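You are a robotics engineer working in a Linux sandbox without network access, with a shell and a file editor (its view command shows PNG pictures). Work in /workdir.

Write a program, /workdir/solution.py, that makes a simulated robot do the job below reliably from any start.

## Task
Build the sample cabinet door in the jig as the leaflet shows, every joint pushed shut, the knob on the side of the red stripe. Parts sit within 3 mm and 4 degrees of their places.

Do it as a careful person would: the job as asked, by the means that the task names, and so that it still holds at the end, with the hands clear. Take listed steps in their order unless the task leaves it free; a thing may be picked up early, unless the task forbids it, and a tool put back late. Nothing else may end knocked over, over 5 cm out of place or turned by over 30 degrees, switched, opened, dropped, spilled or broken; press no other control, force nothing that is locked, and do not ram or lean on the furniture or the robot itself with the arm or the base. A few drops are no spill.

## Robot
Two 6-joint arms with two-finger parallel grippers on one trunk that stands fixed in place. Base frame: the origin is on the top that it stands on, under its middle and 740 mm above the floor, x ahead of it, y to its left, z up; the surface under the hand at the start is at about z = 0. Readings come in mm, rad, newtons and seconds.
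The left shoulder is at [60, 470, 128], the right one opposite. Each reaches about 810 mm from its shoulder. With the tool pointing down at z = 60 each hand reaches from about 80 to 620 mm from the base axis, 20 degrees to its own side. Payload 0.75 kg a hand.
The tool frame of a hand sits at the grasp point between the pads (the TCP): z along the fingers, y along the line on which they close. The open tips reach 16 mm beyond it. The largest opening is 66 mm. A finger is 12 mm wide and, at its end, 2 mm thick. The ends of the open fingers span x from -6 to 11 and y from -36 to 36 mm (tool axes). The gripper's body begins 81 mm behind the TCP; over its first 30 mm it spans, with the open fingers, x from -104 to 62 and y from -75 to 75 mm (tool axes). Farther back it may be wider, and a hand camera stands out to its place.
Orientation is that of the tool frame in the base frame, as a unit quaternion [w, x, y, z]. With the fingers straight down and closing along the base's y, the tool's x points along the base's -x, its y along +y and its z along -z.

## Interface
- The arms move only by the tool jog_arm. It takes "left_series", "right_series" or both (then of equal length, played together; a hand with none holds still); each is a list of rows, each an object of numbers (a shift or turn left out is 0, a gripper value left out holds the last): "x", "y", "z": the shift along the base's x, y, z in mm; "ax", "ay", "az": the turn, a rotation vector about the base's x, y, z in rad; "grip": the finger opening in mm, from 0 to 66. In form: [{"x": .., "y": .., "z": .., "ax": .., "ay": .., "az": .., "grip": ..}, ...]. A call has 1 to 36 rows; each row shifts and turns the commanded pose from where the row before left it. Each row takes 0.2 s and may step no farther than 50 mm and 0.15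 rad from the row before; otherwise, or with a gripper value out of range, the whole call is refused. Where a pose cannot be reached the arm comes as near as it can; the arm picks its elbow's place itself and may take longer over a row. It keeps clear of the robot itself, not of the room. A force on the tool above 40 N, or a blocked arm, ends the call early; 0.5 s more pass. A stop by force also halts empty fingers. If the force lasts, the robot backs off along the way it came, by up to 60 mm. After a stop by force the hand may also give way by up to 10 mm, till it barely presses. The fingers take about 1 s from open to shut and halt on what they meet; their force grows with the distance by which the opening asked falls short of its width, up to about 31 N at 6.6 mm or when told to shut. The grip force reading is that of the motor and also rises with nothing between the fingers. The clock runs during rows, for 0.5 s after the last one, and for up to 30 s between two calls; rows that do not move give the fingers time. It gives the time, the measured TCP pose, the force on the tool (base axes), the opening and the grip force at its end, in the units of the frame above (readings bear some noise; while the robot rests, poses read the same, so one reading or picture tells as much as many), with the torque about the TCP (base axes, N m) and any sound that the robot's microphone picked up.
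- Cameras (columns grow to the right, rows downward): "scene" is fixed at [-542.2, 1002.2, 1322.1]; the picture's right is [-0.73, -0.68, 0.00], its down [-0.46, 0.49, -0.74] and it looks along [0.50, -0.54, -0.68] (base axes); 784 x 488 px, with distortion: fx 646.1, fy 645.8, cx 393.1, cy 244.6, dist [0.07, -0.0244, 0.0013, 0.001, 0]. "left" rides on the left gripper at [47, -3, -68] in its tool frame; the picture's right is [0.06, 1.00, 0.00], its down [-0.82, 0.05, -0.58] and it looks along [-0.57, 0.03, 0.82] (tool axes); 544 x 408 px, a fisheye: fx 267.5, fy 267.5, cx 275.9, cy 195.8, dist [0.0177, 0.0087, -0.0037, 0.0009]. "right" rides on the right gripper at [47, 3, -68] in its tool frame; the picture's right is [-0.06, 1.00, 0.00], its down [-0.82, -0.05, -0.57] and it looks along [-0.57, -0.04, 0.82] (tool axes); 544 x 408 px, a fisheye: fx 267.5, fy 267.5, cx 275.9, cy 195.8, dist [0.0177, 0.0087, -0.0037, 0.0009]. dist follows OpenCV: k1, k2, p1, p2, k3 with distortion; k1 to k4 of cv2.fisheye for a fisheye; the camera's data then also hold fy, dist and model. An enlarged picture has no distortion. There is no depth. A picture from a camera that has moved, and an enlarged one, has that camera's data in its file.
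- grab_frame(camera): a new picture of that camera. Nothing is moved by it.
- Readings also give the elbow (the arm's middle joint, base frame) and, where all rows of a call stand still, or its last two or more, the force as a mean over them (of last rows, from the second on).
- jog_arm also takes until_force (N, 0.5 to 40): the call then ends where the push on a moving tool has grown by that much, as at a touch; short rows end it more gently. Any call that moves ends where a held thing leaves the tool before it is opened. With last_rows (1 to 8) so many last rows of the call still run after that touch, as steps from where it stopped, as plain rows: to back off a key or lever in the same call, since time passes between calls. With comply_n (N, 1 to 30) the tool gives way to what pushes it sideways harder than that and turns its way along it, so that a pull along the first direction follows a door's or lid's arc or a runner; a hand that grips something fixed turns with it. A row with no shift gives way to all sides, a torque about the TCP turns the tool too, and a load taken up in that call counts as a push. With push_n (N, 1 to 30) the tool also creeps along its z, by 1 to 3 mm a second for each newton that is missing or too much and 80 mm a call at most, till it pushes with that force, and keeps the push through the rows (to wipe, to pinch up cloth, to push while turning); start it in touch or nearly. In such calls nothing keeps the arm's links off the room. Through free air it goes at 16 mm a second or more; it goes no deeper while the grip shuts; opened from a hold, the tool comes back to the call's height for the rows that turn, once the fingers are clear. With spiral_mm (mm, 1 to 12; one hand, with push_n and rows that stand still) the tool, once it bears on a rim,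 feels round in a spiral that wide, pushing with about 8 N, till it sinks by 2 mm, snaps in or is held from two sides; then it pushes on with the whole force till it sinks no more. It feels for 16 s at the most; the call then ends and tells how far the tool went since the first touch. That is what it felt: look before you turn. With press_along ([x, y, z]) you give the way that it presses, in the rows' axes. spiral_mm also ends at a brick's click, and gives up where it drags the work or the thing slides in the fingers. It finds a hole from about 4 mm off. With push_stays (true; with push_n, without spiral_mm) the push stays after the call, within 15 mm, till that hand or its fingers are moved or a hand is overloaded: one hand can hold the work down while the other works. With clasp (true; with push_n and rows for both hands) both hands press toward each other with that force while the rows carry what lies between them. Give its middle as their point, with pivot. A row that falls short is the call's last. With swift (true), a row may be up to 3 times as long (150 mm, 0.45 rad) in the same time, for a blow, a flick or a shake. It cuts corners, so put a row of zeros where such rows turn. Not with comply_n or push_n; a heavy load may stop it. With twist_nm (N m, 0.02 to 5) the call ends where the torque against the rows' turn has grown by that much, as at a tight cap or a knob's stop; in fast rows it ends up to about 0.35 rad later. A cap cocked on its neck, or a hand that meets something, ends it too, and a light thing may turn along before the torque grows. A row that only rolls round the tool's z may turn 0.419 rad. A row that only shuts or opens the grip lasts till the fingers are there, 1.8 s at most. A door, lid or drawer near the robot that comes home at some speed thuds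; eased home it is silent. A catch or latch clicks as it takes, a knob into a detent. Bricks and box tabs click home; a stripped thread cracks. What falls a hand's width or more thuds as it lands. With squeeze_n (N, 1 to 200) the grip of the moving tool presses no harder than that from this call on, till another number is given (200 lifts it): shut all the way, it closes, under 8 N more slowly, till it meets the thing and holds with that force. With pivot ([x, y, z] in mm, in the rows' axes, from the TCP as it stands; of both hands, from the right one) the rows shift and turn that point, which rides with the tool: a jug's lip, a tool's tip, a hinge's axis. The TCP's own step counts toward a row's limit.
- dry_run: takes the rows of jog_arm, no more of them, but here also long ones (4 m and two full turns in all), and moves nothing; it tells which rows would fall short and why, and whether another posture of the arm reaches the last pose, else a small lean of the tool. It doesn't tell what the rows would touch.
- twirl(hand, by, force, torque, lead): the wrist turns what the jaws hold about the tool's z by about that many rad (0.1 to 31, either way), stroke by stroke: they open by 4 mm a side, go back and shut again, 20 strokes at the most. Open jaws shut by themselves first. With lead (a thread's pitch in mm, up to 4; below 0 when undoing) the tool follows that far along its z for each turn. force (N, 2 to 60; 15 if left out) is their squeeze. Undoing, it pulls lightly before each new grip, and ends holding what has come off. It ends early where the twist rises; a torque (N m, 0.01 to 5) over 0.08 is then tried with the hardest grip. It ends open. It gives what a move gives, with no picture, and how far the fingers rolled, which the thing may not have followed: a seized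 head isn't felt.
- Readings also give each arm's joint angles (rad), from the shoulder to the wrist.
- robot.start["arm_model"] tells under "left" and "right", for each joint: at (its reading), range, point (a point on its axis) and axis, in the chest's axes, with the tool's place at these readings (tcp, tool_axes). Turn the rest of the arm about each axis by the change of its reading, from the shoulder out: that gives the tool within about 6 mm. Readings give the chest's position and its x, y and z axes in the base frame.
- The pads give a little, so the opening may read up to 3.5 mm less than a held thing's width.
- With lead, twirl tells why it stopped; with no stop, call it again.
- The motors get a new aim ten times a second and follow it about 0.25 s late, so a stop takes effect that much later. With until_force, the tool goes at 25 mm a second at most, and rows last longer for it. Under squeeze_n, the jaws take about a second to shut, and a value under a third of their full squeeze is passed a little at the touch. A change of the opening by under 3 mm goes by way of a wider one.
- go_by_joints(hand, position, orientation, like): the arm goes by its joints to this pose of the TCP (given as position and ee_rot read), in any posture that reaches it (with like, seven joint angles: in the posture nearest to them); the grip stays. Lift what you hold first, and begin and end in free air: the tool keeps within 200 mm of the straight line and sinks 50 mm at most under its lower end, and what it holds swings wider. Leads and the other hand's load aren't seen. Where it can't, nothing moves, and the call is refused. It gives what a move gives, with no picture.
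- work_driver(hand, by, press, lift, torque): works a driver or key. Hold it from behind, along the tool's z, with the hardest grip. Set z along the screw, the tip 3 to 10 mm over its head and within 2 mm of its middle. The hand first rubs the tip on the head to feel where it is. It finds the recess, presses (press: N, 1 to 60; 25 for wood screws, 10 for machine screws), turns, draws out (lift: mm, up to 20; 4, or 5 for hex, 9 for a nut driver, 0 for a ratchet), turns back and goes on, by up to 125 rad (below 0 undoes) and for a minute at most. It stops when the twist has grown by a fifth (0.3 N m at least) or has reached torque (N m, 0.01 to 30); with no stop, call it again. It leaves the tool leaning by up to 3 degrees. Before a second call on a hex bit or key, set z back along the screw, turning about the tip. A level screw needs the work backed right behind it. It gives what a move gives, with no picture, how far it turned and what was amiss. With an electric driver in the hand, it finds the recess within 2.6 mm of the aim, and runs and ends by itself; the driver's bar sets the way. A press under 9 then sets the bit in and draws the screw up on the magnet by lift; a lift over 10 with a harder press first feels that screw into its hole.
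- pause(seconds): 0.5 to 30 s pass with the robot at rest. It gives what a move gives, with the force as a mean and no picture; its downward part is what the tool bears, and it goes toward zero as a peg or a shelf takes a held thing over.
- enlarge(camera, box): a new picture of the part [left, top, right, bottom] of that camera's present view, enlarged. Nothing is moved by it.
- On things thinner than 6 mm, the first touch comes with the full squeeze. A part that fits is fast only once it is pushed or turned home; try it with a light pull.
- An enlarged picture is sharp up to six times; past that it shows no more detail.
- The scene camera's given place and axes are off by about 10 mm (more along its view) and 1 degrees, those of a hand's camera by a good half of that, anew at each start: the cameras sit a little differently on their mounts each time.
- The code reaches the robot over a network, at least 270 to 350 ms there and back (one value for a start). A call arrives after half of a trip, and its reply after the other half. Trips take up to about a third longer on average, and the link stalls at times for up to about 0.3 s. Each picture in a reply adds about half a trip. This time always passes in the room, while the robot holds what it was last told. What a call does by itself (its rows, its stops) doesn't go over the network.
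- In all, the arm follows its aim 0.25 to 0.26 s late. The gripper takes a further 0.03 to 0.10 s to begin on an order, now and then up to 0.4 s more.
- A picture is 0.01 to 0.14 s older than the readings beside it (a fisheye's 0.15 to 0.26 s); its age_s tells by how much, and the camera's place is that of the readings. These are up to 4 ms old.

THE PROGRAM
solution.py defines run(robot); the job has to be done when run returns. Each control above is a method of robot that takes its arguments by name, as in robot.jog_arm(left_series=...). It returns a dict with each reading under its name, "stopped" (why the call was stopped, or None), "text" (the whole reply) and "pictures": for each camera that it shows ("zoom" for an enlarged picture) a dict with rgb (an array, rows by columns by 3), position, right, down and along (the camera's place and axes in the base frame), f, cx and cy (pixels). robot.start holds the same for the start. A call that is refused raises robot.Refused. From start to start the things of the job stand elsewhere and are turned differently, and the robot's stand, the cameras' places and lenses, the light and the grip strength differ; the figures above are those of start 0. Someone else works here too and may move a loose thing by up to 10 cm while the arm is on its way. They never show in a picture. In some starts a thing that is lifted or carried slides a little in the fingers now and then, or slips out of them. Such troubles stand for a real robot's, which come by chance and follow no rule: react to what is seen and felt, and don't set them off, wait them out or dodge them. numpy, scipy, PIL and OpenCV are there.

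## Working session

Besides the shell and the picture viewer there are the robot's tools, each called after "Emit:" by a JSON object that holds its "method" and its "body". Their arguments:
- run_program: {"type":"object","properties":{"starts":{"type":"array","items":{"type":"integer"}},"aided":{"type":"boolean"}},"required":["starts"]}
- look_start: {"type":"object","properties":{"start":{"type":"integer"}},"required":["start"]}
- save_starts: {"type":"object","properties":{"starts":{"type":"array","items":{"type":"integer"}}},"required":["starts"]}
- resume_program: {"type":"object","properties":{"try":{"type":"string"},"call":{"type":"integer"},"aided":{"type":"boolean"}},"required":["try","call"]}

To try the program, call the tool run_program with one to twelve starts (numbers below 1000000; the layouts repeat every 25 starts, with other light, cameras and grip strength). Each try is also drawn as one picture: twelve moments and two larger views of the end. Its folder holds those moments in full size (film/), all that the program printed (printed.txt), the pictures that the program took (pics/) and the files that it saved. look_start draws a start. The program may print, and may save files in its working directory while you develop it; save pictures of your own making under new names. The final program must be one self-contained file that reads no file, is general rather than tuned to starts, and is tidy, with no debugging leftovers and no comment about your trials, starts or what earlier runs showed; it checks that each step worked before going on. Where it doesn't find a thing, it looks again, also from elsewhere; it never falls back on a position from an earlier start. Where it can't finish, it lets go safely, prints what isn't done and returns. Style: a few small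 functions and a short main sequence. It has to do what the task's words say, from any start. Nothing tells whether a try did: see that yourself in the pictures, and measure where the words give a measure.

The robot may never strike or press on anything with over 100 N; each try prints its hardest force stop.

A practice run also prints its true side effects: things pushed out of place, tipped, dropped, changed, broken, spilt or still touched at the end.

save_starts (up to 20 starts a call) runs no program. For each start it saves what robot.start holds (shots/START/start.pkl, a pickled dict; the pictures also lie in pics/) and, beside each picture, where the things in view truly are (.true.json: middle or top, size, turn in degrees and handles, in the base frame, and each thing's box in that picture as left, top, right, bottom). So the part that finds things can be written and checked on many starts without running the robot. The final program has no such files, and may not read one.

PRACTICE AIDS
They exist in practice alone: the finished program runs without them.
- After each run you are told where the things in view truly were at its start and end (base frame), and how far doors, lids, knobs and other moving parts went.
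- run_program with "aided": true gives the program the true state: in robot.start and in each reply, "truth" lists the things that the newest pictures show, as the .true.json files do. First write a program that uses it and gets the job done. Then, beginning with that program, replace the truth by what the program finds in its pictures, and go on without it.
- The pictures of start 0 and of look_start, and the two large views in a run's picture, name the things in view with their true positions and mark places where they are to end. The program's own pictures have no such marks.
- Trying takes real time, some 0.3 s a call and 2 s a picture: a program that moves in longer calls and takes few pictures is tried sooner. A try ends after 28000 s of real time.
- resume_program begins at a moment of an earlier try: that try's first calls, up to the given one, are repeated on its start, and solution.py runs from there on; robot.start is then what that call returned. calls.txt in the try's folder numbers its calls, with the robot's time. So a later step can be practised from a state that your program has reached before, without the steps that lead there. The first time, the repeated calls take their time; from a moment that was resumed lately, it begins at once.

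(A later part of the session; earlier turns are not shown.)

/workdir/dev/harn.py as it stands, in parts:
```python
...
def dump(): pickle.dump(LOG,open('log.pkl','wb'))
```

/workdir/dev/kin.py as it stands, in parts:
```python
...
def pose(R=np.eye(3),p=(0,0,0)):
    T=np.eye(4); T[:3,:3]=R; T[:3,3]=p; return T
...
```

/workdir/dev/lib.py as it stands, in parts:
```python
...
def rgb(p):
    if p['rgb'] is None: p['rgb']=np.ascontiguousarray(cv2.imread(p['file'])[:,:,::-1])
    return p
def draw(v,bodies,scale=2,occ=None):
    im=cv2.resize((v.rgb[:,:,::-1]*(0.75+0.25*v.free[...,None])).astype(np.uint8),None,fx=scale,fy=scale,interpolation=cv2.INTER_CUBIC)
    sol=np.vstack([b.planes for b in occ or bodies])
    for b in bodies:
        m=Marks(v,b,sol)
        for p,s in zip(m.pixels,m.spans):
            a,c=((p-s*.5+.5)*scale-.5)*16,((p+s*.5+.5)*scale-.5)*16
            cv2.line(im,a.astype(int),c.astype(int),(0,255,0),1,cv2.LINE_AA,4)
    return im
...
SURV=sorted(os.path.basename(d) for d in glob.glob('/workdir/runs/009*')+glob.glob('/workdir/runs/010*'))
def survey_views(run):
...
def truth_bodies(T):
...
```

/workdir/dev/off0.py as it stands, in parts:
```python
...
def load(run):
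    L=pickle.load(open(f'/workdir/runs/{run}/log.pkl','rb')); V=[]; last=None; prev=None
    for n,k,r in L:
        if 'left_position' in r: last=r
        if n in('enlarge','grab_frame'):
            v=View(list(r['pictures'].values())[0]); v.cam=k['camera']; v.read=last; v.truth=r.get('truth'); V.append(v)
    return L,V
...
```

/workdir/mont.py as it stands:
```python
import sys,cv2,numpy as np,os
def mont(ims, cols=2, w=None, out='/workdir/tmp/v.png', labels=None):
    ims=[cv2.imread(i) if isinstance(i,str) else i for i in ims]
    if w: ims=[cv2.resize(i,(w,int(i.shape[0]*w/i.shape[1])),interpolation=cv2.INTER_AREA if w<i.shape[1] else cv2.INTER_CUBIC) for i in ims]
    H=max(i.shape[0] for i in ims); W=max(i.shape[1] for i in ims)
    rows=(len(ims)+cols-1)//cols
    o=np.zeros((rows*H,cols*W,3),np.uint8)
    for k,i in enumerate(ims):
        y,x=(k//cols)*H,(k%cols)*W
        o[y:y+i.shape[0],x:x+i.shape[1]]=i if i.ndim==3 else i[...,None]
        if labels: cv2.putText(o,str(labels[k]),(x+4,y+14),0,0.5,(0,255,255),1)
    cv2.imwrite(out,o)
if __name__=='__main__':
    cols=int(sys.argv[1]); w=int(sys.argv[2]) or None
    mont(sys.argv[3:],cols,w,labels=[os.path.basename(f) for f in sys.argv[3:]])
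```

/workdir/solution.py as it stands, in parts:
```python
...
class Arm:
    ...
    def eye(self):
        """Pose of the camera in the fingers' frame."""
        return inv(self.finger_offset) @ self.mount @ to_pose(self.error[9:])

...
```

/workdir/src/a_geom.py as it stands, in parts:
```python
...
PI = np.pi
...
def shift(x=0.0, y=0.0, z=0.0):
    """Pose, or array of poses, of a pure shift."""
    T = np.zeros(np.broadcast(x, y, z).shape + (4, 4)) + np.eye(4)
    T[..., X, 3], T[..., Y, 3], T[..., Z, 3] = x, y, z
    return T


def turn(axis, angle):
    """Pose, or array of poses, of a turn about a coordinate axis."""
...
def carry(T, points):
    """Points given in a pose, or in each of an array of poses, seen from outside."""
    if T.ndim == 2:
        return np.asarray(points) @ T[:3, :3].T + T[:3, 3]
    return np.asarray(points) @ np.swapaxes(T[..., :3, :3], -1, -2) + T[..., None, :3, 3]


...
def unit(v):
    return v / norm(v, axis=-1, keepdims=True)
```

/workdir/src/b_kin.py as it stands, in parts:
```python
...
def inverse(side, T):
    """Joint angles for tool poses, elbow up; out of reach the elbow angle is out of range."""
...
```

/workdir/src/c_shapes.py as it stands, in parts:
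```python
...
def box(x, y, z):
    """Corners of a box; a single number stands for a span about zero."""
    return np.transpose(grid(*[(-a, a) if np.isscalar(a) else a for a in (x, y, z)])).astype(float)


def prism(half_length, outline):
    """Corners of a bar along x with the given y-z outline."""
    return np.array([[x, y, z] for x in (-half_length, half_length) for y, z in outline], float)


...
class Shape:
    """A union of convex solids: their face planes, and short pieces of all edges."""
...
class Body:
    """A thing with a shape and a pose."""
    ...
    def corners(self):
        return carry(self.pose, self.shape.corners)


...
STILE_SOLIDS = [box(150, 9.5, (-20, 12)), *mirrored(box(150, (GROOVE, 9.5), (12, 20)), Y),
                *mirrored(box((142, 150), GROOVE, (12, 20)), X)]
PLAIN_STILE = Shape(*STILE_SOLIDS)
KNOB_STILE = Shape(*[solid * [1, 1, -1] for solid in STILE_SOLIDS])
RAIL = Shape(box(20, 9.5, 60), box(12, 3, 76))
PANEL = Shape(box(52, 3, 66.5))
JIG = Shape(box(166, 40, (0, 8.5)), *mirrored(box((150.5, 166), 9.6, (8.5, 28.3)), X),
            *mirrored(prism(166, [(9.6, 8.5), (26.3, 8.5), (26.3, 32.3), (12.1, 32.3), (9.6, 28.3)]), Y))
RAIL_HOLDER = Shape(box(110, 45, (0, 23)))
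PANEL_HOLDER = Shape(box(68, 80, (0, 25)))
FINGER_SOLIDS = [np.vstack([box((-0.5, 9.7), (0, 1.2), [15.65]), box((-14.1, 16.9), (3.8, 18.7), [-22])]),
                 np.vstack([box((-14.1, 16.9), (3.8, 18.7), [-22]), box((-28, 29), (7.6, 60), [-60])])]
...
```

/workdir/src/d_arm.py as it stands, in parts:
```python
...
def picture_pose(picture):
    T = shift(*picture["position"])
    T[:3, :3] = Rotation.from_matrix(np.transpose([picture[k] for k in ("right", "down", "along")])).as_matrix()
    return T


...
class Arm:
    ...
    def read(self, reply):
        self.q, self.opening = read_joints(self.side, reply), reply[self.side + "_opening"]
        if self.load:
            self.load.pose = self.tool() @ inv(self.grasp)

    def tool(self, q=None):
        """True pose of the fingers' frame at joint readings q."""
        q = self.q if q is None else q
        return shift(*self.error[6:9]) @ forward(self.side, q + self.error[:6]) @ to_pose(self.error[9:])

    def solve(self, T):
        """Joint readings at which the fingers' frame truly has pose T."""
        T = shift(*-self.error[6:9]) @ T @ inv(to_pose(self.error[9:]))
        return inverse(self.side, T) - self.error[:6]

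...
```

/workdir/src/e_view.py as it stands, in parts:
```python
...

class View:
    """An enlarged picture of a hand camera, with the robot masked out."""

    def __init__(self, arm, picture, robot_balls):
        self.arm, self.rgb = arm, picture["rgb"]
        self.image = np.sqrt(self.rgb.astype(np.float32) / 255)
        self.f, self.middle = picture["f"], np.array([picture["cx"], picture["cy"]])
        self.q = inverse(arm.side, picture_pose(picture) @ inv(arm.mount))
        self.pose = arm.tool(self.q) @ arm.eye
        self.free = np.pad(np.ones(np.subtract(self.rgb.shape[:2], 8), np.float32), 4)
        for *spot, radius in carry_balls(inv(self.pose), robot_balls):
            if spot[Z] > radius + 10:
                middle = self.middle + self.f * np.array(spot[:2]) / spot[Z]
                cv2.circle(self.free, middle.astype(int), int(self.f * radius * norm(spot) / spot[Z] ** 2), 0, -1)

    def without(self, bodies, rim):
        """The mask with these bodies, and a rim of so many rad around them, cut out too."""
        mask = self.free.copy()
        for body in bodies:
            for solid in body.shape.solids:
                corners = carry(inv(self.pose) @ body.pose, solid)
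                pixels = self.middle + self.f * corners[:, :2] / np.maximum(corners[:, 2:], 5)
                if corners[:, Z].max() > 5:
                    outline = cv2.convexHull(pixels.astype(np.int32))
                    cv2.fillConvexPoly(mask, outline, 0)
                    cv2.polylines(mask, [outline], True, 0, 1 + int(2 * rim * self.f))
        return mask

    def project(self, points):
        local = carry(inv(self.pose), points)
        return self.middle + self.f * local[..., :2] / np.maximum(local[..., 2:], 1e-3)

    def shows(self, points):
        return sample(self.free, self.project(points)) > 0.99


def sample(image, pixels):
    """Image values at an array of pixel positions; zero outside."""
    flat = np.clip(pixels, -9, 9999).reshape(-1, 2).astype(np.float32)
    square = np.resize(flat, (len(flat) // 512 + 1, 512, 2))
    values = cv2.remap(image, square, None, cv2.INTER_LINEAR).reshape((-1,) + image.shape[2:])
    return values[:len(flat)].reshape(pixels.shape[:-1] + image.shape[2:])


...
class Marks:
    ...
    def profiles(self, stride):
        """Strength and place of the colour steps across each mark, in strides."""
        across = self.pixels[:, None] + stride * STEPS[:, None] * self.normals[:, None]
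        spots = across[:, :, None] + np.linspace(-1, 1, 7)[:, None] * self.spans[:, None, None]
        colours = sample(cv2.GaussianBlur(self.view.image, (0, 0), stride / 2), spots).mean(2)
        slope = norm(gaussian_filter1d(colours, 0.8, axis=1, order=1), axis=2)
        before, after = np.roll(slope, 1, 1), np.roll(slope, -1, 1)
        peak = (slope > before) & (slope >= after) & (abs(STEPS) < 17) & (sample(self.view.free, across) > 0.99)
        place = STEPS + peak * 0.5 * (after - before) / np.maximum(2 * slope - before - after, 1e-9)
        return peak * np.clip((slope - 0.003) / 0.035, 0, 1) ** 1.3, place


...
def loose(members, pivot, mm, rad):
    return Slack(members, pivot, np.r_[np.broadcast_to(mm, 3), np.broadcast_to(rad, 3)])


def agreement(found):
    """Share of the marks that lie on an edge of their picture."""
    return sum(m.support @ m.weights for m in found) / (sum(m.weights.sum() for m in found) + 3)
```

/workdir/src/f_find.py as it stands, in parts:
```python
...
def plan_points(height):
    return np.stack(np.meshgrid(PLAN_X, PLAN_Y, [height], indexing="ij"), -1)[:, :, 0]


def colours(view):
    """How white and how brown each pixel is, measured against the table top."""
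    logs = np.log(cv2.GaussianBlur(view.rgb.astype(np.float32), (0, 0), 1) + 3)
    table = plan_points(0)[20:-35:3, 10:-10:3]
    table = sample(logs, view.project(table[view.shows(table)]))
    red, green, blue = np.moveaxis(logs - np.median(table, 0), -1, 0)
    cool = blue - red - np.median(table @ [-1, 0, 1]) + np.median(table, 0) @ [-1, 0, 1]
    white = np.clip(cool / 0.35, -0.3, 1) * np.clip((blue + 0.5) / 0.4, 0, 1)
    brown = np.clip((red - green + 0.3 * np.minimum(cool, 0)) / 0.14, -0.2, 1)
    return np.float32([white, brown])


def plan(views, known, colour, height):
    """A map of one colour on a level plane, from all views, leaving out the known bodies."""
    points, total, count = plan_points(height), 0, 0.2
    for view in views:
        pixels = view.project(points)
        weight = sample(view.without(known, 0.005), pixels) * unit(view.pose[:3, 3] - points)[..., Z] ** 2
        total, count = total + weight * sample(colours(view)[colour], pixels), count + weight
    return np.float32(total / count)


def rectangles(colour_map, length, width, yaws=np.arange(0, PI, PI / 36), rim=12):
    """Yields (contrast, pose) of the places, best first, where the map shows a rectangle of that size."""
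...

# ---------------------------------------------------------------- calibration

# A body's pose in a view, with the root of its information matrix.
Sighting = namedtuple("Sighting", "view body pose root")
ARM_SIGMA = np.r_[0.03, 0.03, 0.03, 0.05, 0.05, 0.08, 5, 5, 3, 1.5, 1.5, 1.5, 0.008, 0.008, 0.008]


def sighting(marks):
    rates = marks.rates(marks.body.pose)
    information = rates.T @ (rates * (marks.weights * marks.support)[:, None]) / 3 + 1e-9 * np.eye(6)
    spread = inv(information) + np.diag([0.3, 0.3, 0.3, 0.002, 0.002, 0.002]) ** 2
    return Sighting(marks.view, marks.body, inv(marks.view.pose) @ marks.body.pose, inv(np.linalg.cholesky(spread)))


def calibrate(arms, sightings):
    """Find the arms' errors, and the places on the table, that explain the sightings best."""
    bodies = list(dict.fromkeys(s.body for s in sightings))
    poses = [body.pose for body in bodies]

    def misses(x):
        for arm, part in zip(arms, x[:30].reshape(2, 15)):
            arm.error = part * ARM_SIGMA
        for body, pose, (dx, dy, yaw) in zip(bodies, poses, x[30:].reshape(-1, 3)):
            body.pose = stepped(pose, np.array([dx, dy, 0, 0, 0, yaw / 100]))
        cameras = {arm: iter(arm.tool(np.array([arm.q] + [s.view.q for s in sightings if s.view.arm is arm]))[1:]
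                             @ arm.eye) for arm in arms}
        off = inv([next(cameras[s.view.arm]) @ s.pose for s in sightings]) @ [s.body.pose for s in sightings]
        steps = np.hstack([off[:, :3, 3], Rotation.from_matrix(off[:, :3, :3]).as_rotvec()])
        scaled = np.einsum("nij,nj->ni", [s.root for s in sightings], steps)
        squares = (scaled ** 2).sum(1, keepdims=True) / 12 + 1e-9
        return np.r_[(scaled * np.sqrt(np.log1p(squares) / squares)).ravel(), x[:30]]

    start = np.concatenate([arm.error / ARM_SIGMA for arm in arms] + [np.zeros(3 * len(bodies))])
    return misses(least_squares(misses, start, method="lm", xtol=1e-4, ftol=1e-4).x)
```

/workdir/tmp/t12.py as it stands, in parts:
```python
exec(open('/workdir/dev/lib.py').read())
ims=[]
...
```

View /workdir/tmp/v.png

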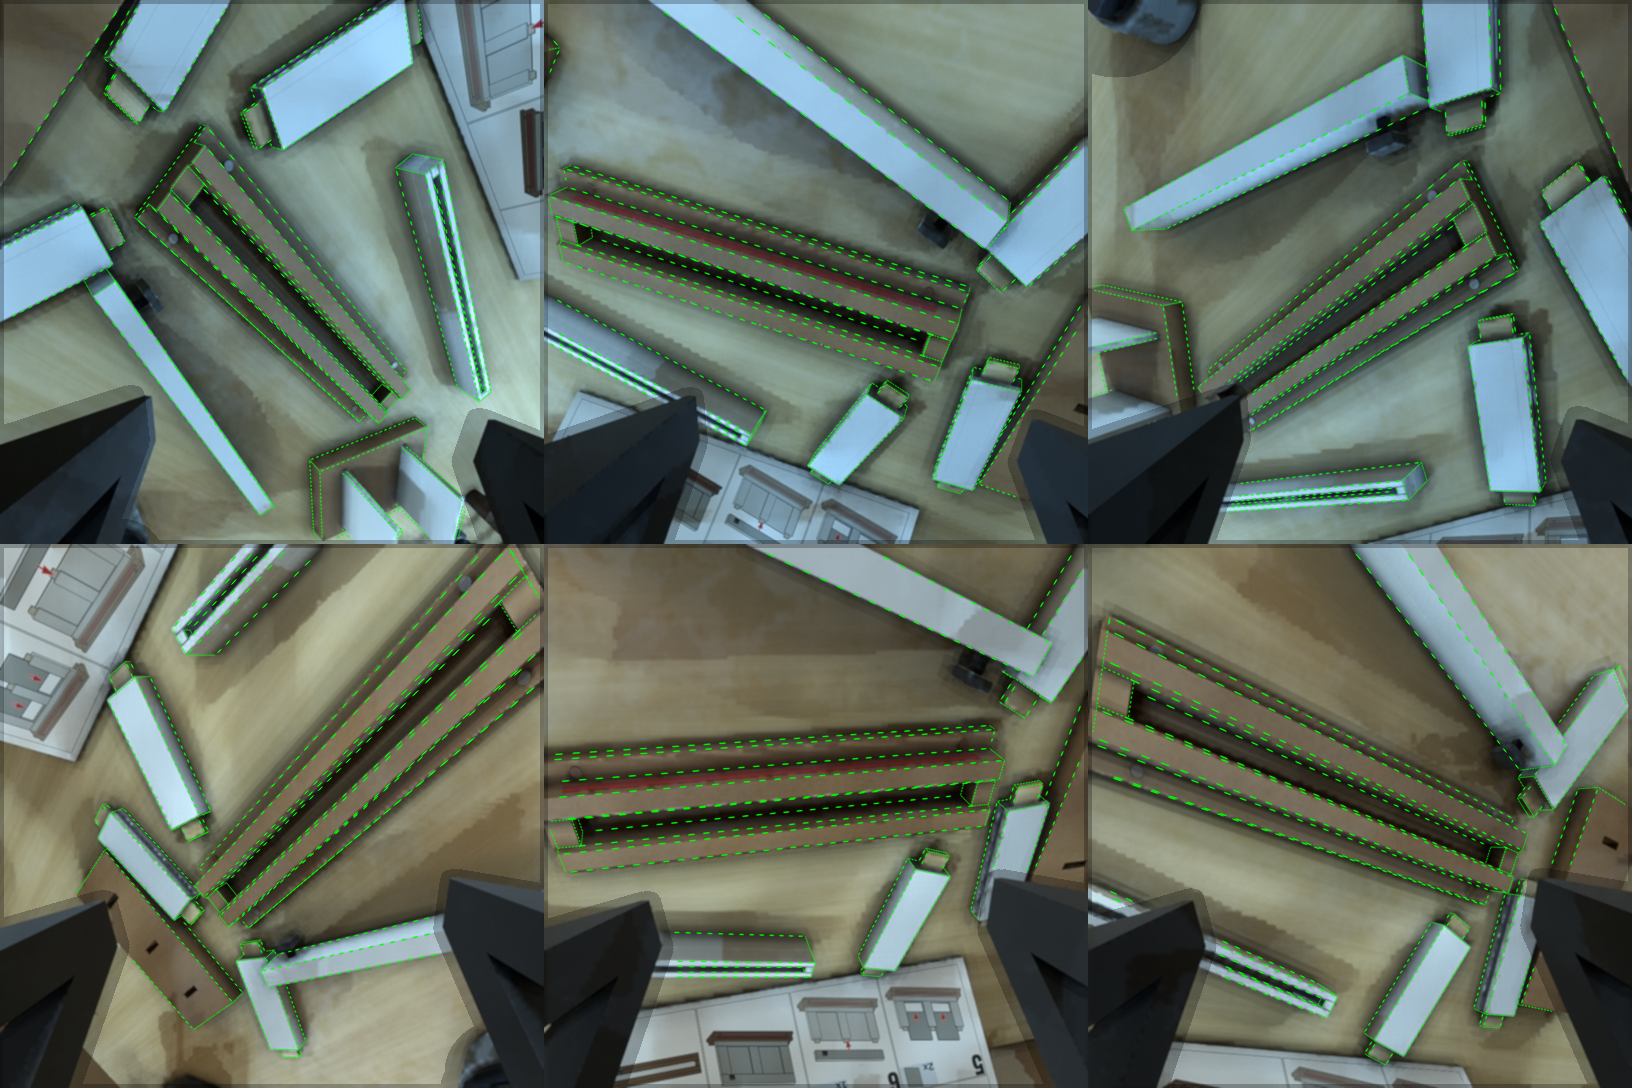

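```bash
cd /workdir
python3 - <<'EOF'
s=open('/workdir/src/e_view.py').read()
a=s.index('class View:'); b=s.index('    def without')
s=s[:a]+'''class View:
    """An enlarged picture of a hand camera, with the robot masked out."""

    def __init__(self, arm, picture, robot_balls):
        self.arm, self.rgb = arm, picture["rgb"]
        self.f, self.middle = picture["f"], np.array([picture["cx"], picture["cy"]])
        self.q = inverse(arm.side, picture_pose(picture) @ inv(arm.mount))
        self.pose = arm.tool(self.q) @ arm.eye
        height, width = self.rgb.shape[:2]
        rays = self.rays(np.mgrid[2:width:4, 2:height:4].T)
        middles, radii = carry(inv(self.pose), robot_balls[:, :3]), robot_balls[:, 3]
        free = (rays @ middles.T < np.sqrt(abs((middles ** 2).sum(1) - radii ** 2))).all(-1)
        self.free = np.pad(cv2.resize(np.uint8(free) * 255, (width, height))[4:-4, 4:-4], 4)

    def rays(self, pixels):
        return unit(np.insert((pixels - self.middle) / self.f, Z, 1, axis=-1))

    def image(self, blur):
        return cv2.GaussianBlur(np.sqrt(self.rgb / np.float32(255)), (0, 0), blur)

'''+s[b:]
s=s.replace("return sample(self.free, self.project(points)) > 0.99","return sample(self.free, self.project(points)) == 255")
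s=s.replace("cv2.GaussianBlur(self.view.image, (0, 0), stride / 2)","self.view.image(stride / 2)").replace("(sample(self.view.free, across) > 0.99)","(sample(self.view.free, across) == 255)")
open('/workdir/src/e_view.py','w').write(s)
s=open('/workdir/src/f_find.py').read()
a=s.index('# ---------------------------------------------------------------- calibration')
s=s[:a].rstrip()+'\n'
s=s.replace("sample(view.without(known, 0.005), pixels) *","sample(view.without(known, 0.005), pixels) / 255 *")
open('/workdir/src/g_find.py','w').write(s)
open('/workdir/src/f_calib.py','w').write('''

# ---------------------------------------------------------------- calibration

ARM_SIGMA = np.r_[0.03, 0.03, 0.03, 0.05, 0.05, 0.08, 5, 5, 3, 1, 1, 1, 0.005, 0.005, 0.005]


def features(view):
    """Rays to the distinctive spots of a picture, and their descriptions."""
    grey = view.image(0.3).mean(2)
    grey = np.uint8(np.clip(grey / np.percentile(grey, 99), 0, 1) * 255)
    sift = cv2.SIFT_create(1200, contrastThreshold=0.01)
    spots, looks = sift.detectAndCompute(grey, cv2.erode(view.free, np.ones((9, 9))))
    return view.rays(np.array([spot.pt for spot in spots])), np.sqrt(looks / looks.sum(1, keepdims=True))


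def matches(views):
    """For each spot that two views share: the numbers of the views, and its ray in each."""
    numbers, rays = [], []
    for (i, (a, looks_a)), (j, (b, looks_b)) in itertools.combinations(enumerate(map(features, views)), 2):
        unlike = 1 - looks_a @ looks_b.T
        best, (least, second) = unlike.argmin(1), np.partition(unlike, 1)[:, :2].T
        for k in np.flatnonzero((least < 0.64 * second) & (unlike.argmin(0)[best] == np.arange(len(a)))):
            numbers.append((i, j))
            rays.append((a[k], b[best[k]]))
    return np.transpose(numbers), np.swapaxes(rays, 0, 1)


def calibrate(arms, views):
    """Find the arms' errors at which matched rays meet. Returns the points where they do."""
    numbers, rays = matches(views)

    def crossings(x):
        for arm, part in zip(arms, x.reshape(2, -1)):
            arm.error = part * ARM_SIGMA
        for view in views:
            view.pose = view.arm.tool(view.q) @ view.arm.eye
        poses = np.array([view.pose for view in views])[numbers]
        (a, b), (here, there) = np.einsum("...ij,...j->...i", poses[..., :3, :3], rays), poses[..., :3, 3]
        off_a, off_b, normal = np.cross(there - here, a), np.cross(there - here, b), np.cross(a, b)
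        depth = (off_b * normal).sum(1) / (normal * normal).sum(1)
        return (off_a * b).sum(1) / norm(np.hstack([off_a, off_b]), axis=1), here + a * depth[:, None]

    x = np.zeros(2 * len(ARM_SIGMA))
    for scale in np.geomspace(0.06, 0.002, 20):
        miss = crossings(x)[0]
        J = np.transpose([crossings(x + d)[0] - miss for d in np.eye(len(x)) / 1000]) * 1000
        trust = 1 / (3 * scale ** 2 * (1 + (miss / scale) ** 2) ** 2)
        x = x - np.linalg.solve(J.T * trust @ J + np.eye(len(x)), J.T * trust @ miss + x)
    miss, points = crossings(x)
    return points[abs(miss) < 0.002]
''')
import os; os.remove('/workdir/src/f_find.py')
s=open('/workdir/dev/lib.py').read().replace("0.25*v.free[...,None]","0.25/255*v.free[...,None]")
open('/workdir/dev/lib.py','w').write(s)
EOF
cat > tmp/t13.py <<'EOF'
exec(open('/workdir/dev/lib.py').read())
for run in SURV[int(sys.argv[1])::int(sys.argv[2])]:
    t=time.time(); arms,V,T=survey_views(run); A=list(arms.values())
    p=calibrate(A,[v for v in V if v.wide]); pickle.dump(([a.error for a in A],p),open(f'tmp/cal_{run}.pkl','wb'))
    L=[x for x in T if x['name']=='door leaflet'][0]; P=shift(*L['centre'][:2])@turn(Z,np.radians(L['yaw']))
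    l=carry(inv(P),p); k=(abs(l[:,0])<230)&(abs(l[:,1])<110)&(l[:,2]>10)&(l[:,2]<280); l=l[k]
    for s in (100,20,5,3):
        if s<100: l=l[abs(np.c_[l[:,0],l[:,2],l[:,0]*0+1]@c-l[:,1])<s]
        c=np.linalg.lstsq(np.c_[l[:,0],l[:,2],l[:,0]*0+1],l[:,1],rcond=None)[0]
    print(run[-2:],len(p),len(l),L['centre'],L['yaw'],np.round(c,3).tolist(),np.percentile(l[:,[0,2]],[1,99],axis=0).T.round().ravel(),round(time.time()-t,1))
EOF
(python3 tmp/t13.py 0 2 > tmp/o1 & python3 tmp/t13.py 1 2 > tmp/o2; wait; sort tmp/o1 tmp/o2)
```

```text
50 1630 1056 [614.0, 130.0, 133.0] -90.0 [0.01, 0.573, -101.368] [-191.  190.   24.  254.] 5.2
51 1622 972 [607.0, 36.0, 133.0] -88.0 [0.002, 0.569, -102.405] [-198.  184.   25.  261.] 4.8
52 1651 991 [614.0, -20.0, 133.0] -90.0 [-0.014, 0.572, -99.898] [-189.  188.   22.  262.] 4.8
53 1873 1203 [614.0, -20.0, 133.0] -90.0 [-0.002, 0.572, -96.934] [-193.  187.   24.  260.] 5.0
54 1763 1073 [549.0, -35.0, 133.0] -96.0 [0.005, 0.582, -102.791] [-198.  184.   17.  255.] 5.0
55 1662 1014 [620.0, 35.0, 133.0] -90.0 [-0.004, 0.579, -94.482] [-191.  193.   23.  259.] 4.6
56 1212 752 [620.0, 130.0, 133.0] -90.0 [-0.007, 0.571, -99.551] [-189.  194.   22.  253.] 4.4
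57 1346 698 [620.0, -66.0, 133.0] -90.0 [0.004, 0.576, -93.173] [-209.  133.   22.  262.] 4.4
58 1489 886 [614.0, -70.0, 133.0] -90.0 [0.007, 0.581, -99.048] [-198.  166.   20.  258.] 4.3
59 1710 1216 [616.0, 95.0, 133.0] -88.0 [-0.004, 0.572, -97.272] [-193.  191.   23.  262.] 4.8
60 1401 769 [600.0, 78.0, 133.0] -95.0 [0.006, 0.574, -98.51] [-200.  183.   14.  256.] 4.6
61 1728 1116 [605.0, -75.0, 133.0] -89.0 [0.004, 0.561, -103.059] [-200.  143.   31.  264.] 5.0
62 2046 1508 [575.0, 53.0, 133.0] -84.0 [0.008, 0.569, -106.069] [-197.  185.   19.  260.] 4.8
63 1475 922 [606.0, 68.0, 133.0] -88.0 [-0.017, 0.57, -102.975] [-188.  196.   26.  263.] 4.3
64 1155 624 [619.0, 13.0, 133.0] -89.0 [-0.008, 0.583, -103.369] [-197.  186.   17.  250.] 3.4
66 1808 1129 [616.0, 24.0, 133.0] -89.0 [0.005, 0.569, -100.121] [-200.  185.   21.  261.] 5.6
68 1392 804 [604.0, 0.0, 133.0] -91.0 [-0.006, 0.588, -97.994] [-193.  193.   18.  254.] 4.2
69 1573 994 [612.0, -100.0, 133.0] -89.0 [-0.006, 0.576, -93.487] [-195.  137.   24.  263.] 3.6
70 1447 848 [609.0, -84.0, 133.0] -91.0 [-0.012, 0.577, -98.37] [-186.  180.   24.  261.] 4.7
71 1311 750 [614.0, 230.0, 133.0] -90.0 [0.009, 0.576, -98.025] [-173.  190.   23.  260.] 4.1
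72 1776 1221 [564.0, -20.0, 133.0] -90.0 [0.002, 0.581, -102.951] [-199.  183.   20.  256.] 4.1
73 1201 595 [614.0, -70.0, 133.0] -90.0 [0.009, 0.575, -99.875] [-204.  187.   21.  264.] 4.2
74 1593 1073 [614.0, -70.0, 133.0] -90.0 [-0.008, 0.579, -98.991] [-190.  192.   22.  257.] 3.0
```

```bash
cd /workdir && python3 - <<'EOF'
s=open('/workdir/src/e_view.py').read()
s=s.replace('''    def image(self, blur):
        return cv2.GaussianBlur(np.sqrt(self.rgb / np.float32(255)), (0, 0), blur)

''','')
s=s.replace("sample(self.view.image(stride / 2), spots).mean(2)","np.sqrt(sample(self.view.rgb, spots).mean(2) / 255)")
open('/workdir/src/e_view.py','w').write(s)
s=open('/workdir/src/f_calib.py').read()
s=s.replace("view.image(0.3).mean(2)","np.sqrt(view.rgb.mean(2))")
open('/workdir/src/f_calib.py','w').write(s)
EOF
cat > tmp/t14.py <<'EOF'
exec(open('/workdir/dev/lib.py').read())
def crops(run,name,size=110,n=8):
    arms,V,T=survey_views(run); A=list(arms.values()); E,p=pickle.load(open(f'tmp/cal_{run}.pkl','rb'))
    for a,e in zip(A,E): a.error=e
    for v in V: v.pose=v.arm.tool(v.q)@v.arm.eye
    out=[]
    for b in truth_bodies(T):
        if b.name!=name: continue
        c=b.pose[:3,3] if 'rail' in name else carry(b.pose,[110,0,0.])
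        vs=sorted([v for v in V if v.shows(c[None])[0]],key=lambda v:norm(v.pose[:3,3]-c)/v.f)[:n]
        for v in vs:
            s=size*v.f/norm(v.pose[:3,3]-c); u=v.project(c)
            out.append(cv2.resize(cv2.getRectSubPix(v.rgb,(int(s),int(s)),tuple(u))[:,:,::-1],(300,300),interpolation=cv2.INTER_CUBIC))
        return out
mont(crops('009_start53','end rail',160,5)+crops('009_start53','middle rail',160,5)+crops('009_start53','knob stile',100,5),5,300)
EOF
python3 tmp/t14.py
```

```text
(no output)
```

View /workdir/tmp/v.png

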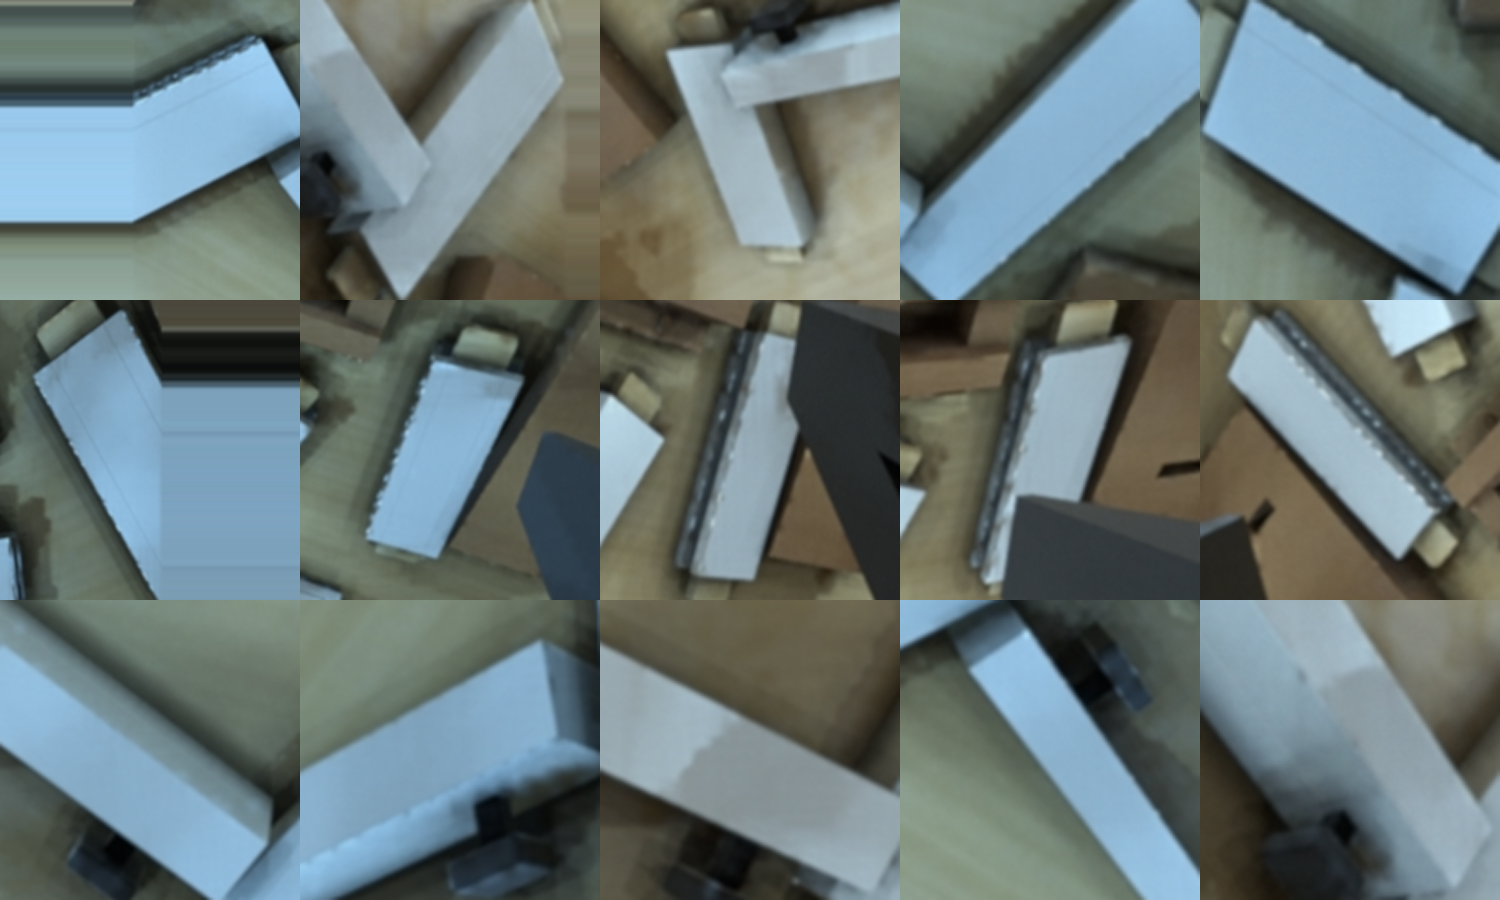

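```bash
cd /workdir && python3 - <<'EOF'
s=open('/workdir/src/c_shapes.py').read()
s=s.replace('''KNOB_STILE = Shape(*[solid * [1, 1, -1] for solid in STILE_SOLIDS])''','''KNOB_STILE = Shape(*[solid * [1, 1, -1] for solid in STILE_SOLIDS],
                   box((116, 124), (-22.5, -9.5), 4), box((109, 131), (-28.5, -22.5), 11))''')
s=s.replace('''FINGER_SOLIDS = [''','''LEAFLET = Shape(prism(210, [(-99, 0), (54, 265), (97, 0)]))
FINGER_SOLIDS = [''')
open('/workdir/src/c_shapes.py','w').write(s)
s=open('/workdir/src/g_find.py').read()
s=s.replace('''    logs = np.log(cv2.GaussianBlur(view.rgb.astype(np.float32), (0, 0), 1) + 3)
    table = plan_points(0)[20:-35:3, 10:-10:3]
    table = sample(logs, view.project(table[view.shows(table)]))
    red, green, blue = np.moveaxis(logs - np.median(table, 0), -1, 0)
    cool = blue - red - np.median(table @ [-1, 0, 1]) + np.median(table, 0) @ [-1, 0, 1]
    white = np.clip(cool / 0.35, -0.3, 1) * np.clip((blue + 0.5) / 0.4, 0, 1)
    brown = np.clip((red - green + 0.3 * np.minimum(cool, 0)) / 0.14, -0.2, 1)
    return np.float32([white, brown])
''','''    table = plan_points(0)[20:-35:3, 10:-10:3]
    table = sample(view.rgb, view.project(table[view.shows(table)]))
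    table = np.median(np.log(table + 3.0), 0)
    red, green, blue = np.moveaxis(np.log(sample(view.rgb, pixels) + 3.0) - table, -1, 0)
    white = np.clip((blue - red) / 0.35, -0.3, 1) * np.clip((blue + 0.5) / 0.4, 0, 1)
    brown = np.clip((red - green + 0.3 * np.minimum(blue - red, 0)) / 0.14, -0.2, 1)
    return white, brown
''').replace('def colours(view):','def colours(view, pixels):').replace('How white and how brown each pixel is','How white and how brown these pixels are')
s=s.replace('sample(colours(view)[colour], pixels)','colours(view, pixels)[colour]')
s+='''

# How each shape may lie: its pose on the table, and length, width and height of its top.
Rest = namedtuple("Rest", "pose length width height")
LYING = turn(Y, PI / 2)


def stile_rests(turns):
    return [Rest(shift(z=high / 2) @ turn(Z, yaw) @ turn(X, k * PI / 2), 300, 59 - high, high)
            for k, high in enumerate((40, 19, 40, 19)) for yaw in turns]


RESTS = {
    PLAIN_STILE: stile_rests([0]),
    KNOB_STILE: stile_rests([0, PI]),
    RAIL: [Rest(shift(z=9.5) @ turn(X, PI / 2) @ LYING, 120, 40, 19), Rest(shift(z=20) @ LYING, 120, 19, 40)],
    PANEL: [Rest(shift(z=71.5), 104, 8, 115), Rest(shift(z=3) @ turn(X, PI / 2) @ LYING, 133, 104, 6)],
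    JIG: [Rest(np.eye(4), 332, 70, 20)],
    RAIL_HOLDER: [Rest(np.eye(4), 220, 90, 23)],
    PANEL_HOLDER: [Rest(turn(Z, PI / 2), 160, 136, 25)]}
FIXTURES = (JIG, RAIL_HOLDER, PANEL_HOLDER)


def refit(body, views, known, mm, rad, attempts=1):
    """Fit one body to the views. Returns the marks and a score."""
    slack = loose([body], shift(*body.pose[:3, 3]), mm, rad)
    return fit([(view, body) for view in views], [slack], known, attempts)


def find(name, shape, views, known):
    """The body of this shape that fits the views best, among the known ones; None if none fits."""
    colour, results, maps = BROWN if shape in FIXTURES else WHITE, [], {}
    for pose, length, width, height in RESTS[shape]:
        if height not in maps:
            maps[height] = list(itertools.islice(rectangles(plan(views, known, colour, height), length, width), 3))
        for contrast, place in maps[height]:
            if contrast > 0.25:
                body = Body(name, shape, place @ pose)
                found, score = refit(body, views, known, [4, 4, 1], [0.01, 0.01, 0.05])
                results.append((score, agreement(found), contrast, body))
    return sorted(results, key=lambda result: -result[0])


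def find_leaflet(points, views):
    """The slanted board on which most of the matched points lie."""
    points, best = points[(abs(points - [500, 0, 140]) < [250, 600, 125]).all(1)], []
    for yaw in -PI / 2 + np.arange(-0.5, 0.5, 0.01):
        along, deep, high = carry(turn(Z, -yaw), points).T
        foot = deep - high * 153 / 265
        near = abs(foot[::10, None] - foot) < 4
        on = near[near.sum(1).argmax()]
        if on.sum() > len(best):
            best = along[on]
            pose = turn(Z, yaw) @ shift(np.percentile(best, [1, 99]).mean(), np.median(foot[on]) + 99)
    leaflet = Body("leaflet", LEAFLET, pose)
    refit(leaflet, views, [], [2, 20, 0], [0, 0, 0.01], 3)
    return leaflet
'''
open('/workdir/src/g_find.py','w').write(s)
EOF
cat >> dev/lib.py <<'EOF'
def calibrated(run):
    arms,V,T=survey_views(run); A=list(arms.values()); E,p=pickle.load(open(f'/workdir/tmp/cal_{run}.pkl','rb'))
    for a,e in zip(A,E): a.error=e
    for v in V: v.pose=v.arm.tool(v.q)@v.arm.eye
    return A,V,T,p
def nearest(T,b):
    c=[x for x in T if b.name.split()[-1] in x['name'].split()[-1] and (b.name in x['name'])]
    if not c: return None,999
    p=carry(b.pose,(b.shape.corners.min(0)+b.shape.corners.max(0))/2)
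    x=min(c,key=lambda x:norm(p-x['centre'])); return x,norm(p-x['centre'])
EOF
cat > tmp/t15.py <<'EOF'
exec(open('/workdir/dev/lib.py').read())
ims=[]
for run in SURV[int(sys.argv[1])::int(sys.argv[2])]:
    t=time.time(); A,V,T,p=calibrated(run); V=[v for v in V if v.wide]
    K=[find_leaflet(p,V)]; print(run[-2:],'leaflet',round(nearest(T,K[0])[1]))
    for n,s in [('jig',JIG),('panel',PANEL),('panel',PANEL),('plain stile',PLAIN_STILE),('knob stile',KNOB_STILE),('rail',RAIL),('rail',RAIL),('rail',RAIL),('rail holder',RAIL_HOLDER),('panel holder',PANEL_HOLDER)]:
        R=find(n,s,V,K); print('  ',n,*[f'{sc:.0f}/{ag:.2f}/{c:.2f}/e{nearest(T,b)[1]:.0f}' for sc,ag,c,b in R[:6]])
        if R: K.append(R[0][3])
    print(round(time.time()-t))
    if run[-2:] in sys.argv[3:]: ims+=[draw(v,K,1) for v in V]
if ims: mont(ims[:12],4,460)
EOF
python3 tmp/t15.py 0 10 50
```

```text
50 leaflet 2
   jig 849/0.65/0.52/e999 770/0.62/0.43/e999 751/0.62/0.45/e999
   panel 102/0.60/0.72/e2 85/0.59/0.63/e3 54/0.45/0.47/e407 42/0.45/0.49/e16 28/0.41/0.43/e424 -31/0.24/0.45/e412
   panel 87/0.58/0.63/e2 54/0.45/0.47/e407 29/0.41/0.43/e424 23/0.39/0.45/e416 -8/0.08/0.43/e850 -32/0.24/0.45/e412
   plain stile 255/0.68/0.86/e171 230/0.55/0.54/e16 200/0.59/0.69/e171 200/0.61/0.67/e174 115/0.43/0.59/e177 112/0.49/0.54/e14
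   knob stile 474/0.67/0.60/e171 470/0.67/0.60/e189 416/0.62/0.49/e175 408/0.63/0.44/e171 405/0.62/0.49/e194 390/0.62/0.44/e190
   rail 139/0.69/0.92/e2 127/0.70/0.89/e2 50/0.50/0.73/e15 15/0.35/0.60/e11 8/0.34/0.65/e17 4/0.32/0.65/e13
   rail 127/0.70/0.89/e2 74/0.55/0.63/e16 48/0.49/0.73/e16 15/0.35/0.60/e11 4/0.32/0.65/e13 -4/0.31/0.51/e26
   rail 49/0.50/0.73/e15 22/0.42/0.53/e21 3/0.31/0.65/e14 0/0.33/0.44/e24 -14/0.20/0.47/e159 -19/0.24/0.49/e22
   rail holder 94/0.61/0.36/e2 42/0.45/0.27/e35 -51/0.19/0.27/e604
   panel holder 141/0.64/0.36/e3 33/0.39/0.35/e26 15/0.37/0.31/e30
13
60 leaflet 3
   jig 732/0.59/0.51/e999 675/0.57/0.44/e999 589/0.54/0.48/e999
   panel 66/0.59/0.67/e2 30/0.48/0.50/e2 25/0.40/0.40/e557 17/0.38/0.39/e340 -6/0.23/0.47/e736 -9/0.28/0.41/e541
   panel 29/0.48/0.50/e2 24/0.39/0.40/e553 17/0.38/0.39/e340 2/0.35/0.46/e762 -6/0.22/0.47/e736 -10/0.28/0.41/e541
   plain stile 251/0.71/0.87/e279 226/0.52/0.50/e14 197/0.62/0.69/e271 195/0.63/0.68/e289 177/0.51/0.62/e285 151/0.49/0.56/e290
   knob stile 453/0.65/0.57/e279 451/0.65/0.57/e297 397/0.62/0.47/e285 389/0.61/0.47/e302 247/0.64/0.57/e297 241/0.62/0.57/e279
   rail 160/0.69/0.88/e2 110/0.60/0.83/e6 97/0.65/0.92/e2 46/0.51/0.60/e12 13/0.35/0.66/e11 11/0.35/0.63/e19
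   rail 108/0.60/0.83/e6 97/0.65/0.92/e2 40/0.45/0.60/e18 21/0.37/0.63/e19 13/0.35/0.66/e11 13/0.37/0.50/e24
   rail 97/0.65/0.92/e2 46/0.51/0.60/e12 44/0.49/0.55/e17 13/0.35/0.66/e11 -3/0.32/0.46/e34 -9/0.32/0.44/e27
   rail holder 178/0.68/0.39/e4 96/0.55/0.30/e38 4/0.34/0.31/e387
   panel holder 113/0.66/0.27/e3 30/0.42/0.31/e24
13
72 leaflet 6
   jig 812/0.65/0.50/e999 720/0.62/0.42/e999 716/0.61/0.41/e999
   panel 48/0.60/0.59/e5 41/0.63/0.47/e6 33/0.44/0.40/e700 2/0.34/0.40/e547 -5/0.10/0.45/e978 -12/0.29/0.39/e560
   panel 41/0.63/0.48/e6 34/0.45/0.40/e700 0/0.33/0.40/e547 -5/0.10/0.45/e978 -7/0.29/0.43/e645 -14/0.28/0.39/e559
   plain stile 213/0.72/0.85/e291 169/0.64/0.65/e299 164/0.63/0.66/e282 154/0.51/0.69/e298 143/0.49/0.61/e306 119/0.47/0.62/e291
   knob stile 440/0.68/0.62/e282 439/0.68/0.62/e297 397/0.63/0.50/e267 387/0.62/0.50/e282 346/0.58/0.43/e248 330/0.57/0.43/e263
   rail 160/0.70/0.87/e7 90/0.69/0.83/e7 78/0.66/0.84/e7 17/0.39/0.49/e26 8/0.33/0.55/e22 -9/0.27/0.50/e13
   rail 90/0.69/0.83/e7 78/0.66/0.84/e7 37/0.49/0.60/e22 17/0.39/0.49/e25 -11/0.26/0.50/e15 -20/0.22/0.42/e38
   rail 78/0.66/0.84/e7 38/0.49/0.60/e22 30/0.49/0.55/e12 -4/0.23/0.34/e424 -13/0.25/0.50/e20 -21/0.22/0.42/e38
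   rail holder 207/0.67/0.41/e6 129/0.55/0.30/e32 108/0.53/0.31/e42
   panel holder 7/0.37/0.26/e1038 6/0.35/0.26/e1032 -23/0.13/0.27/e1012
12
```

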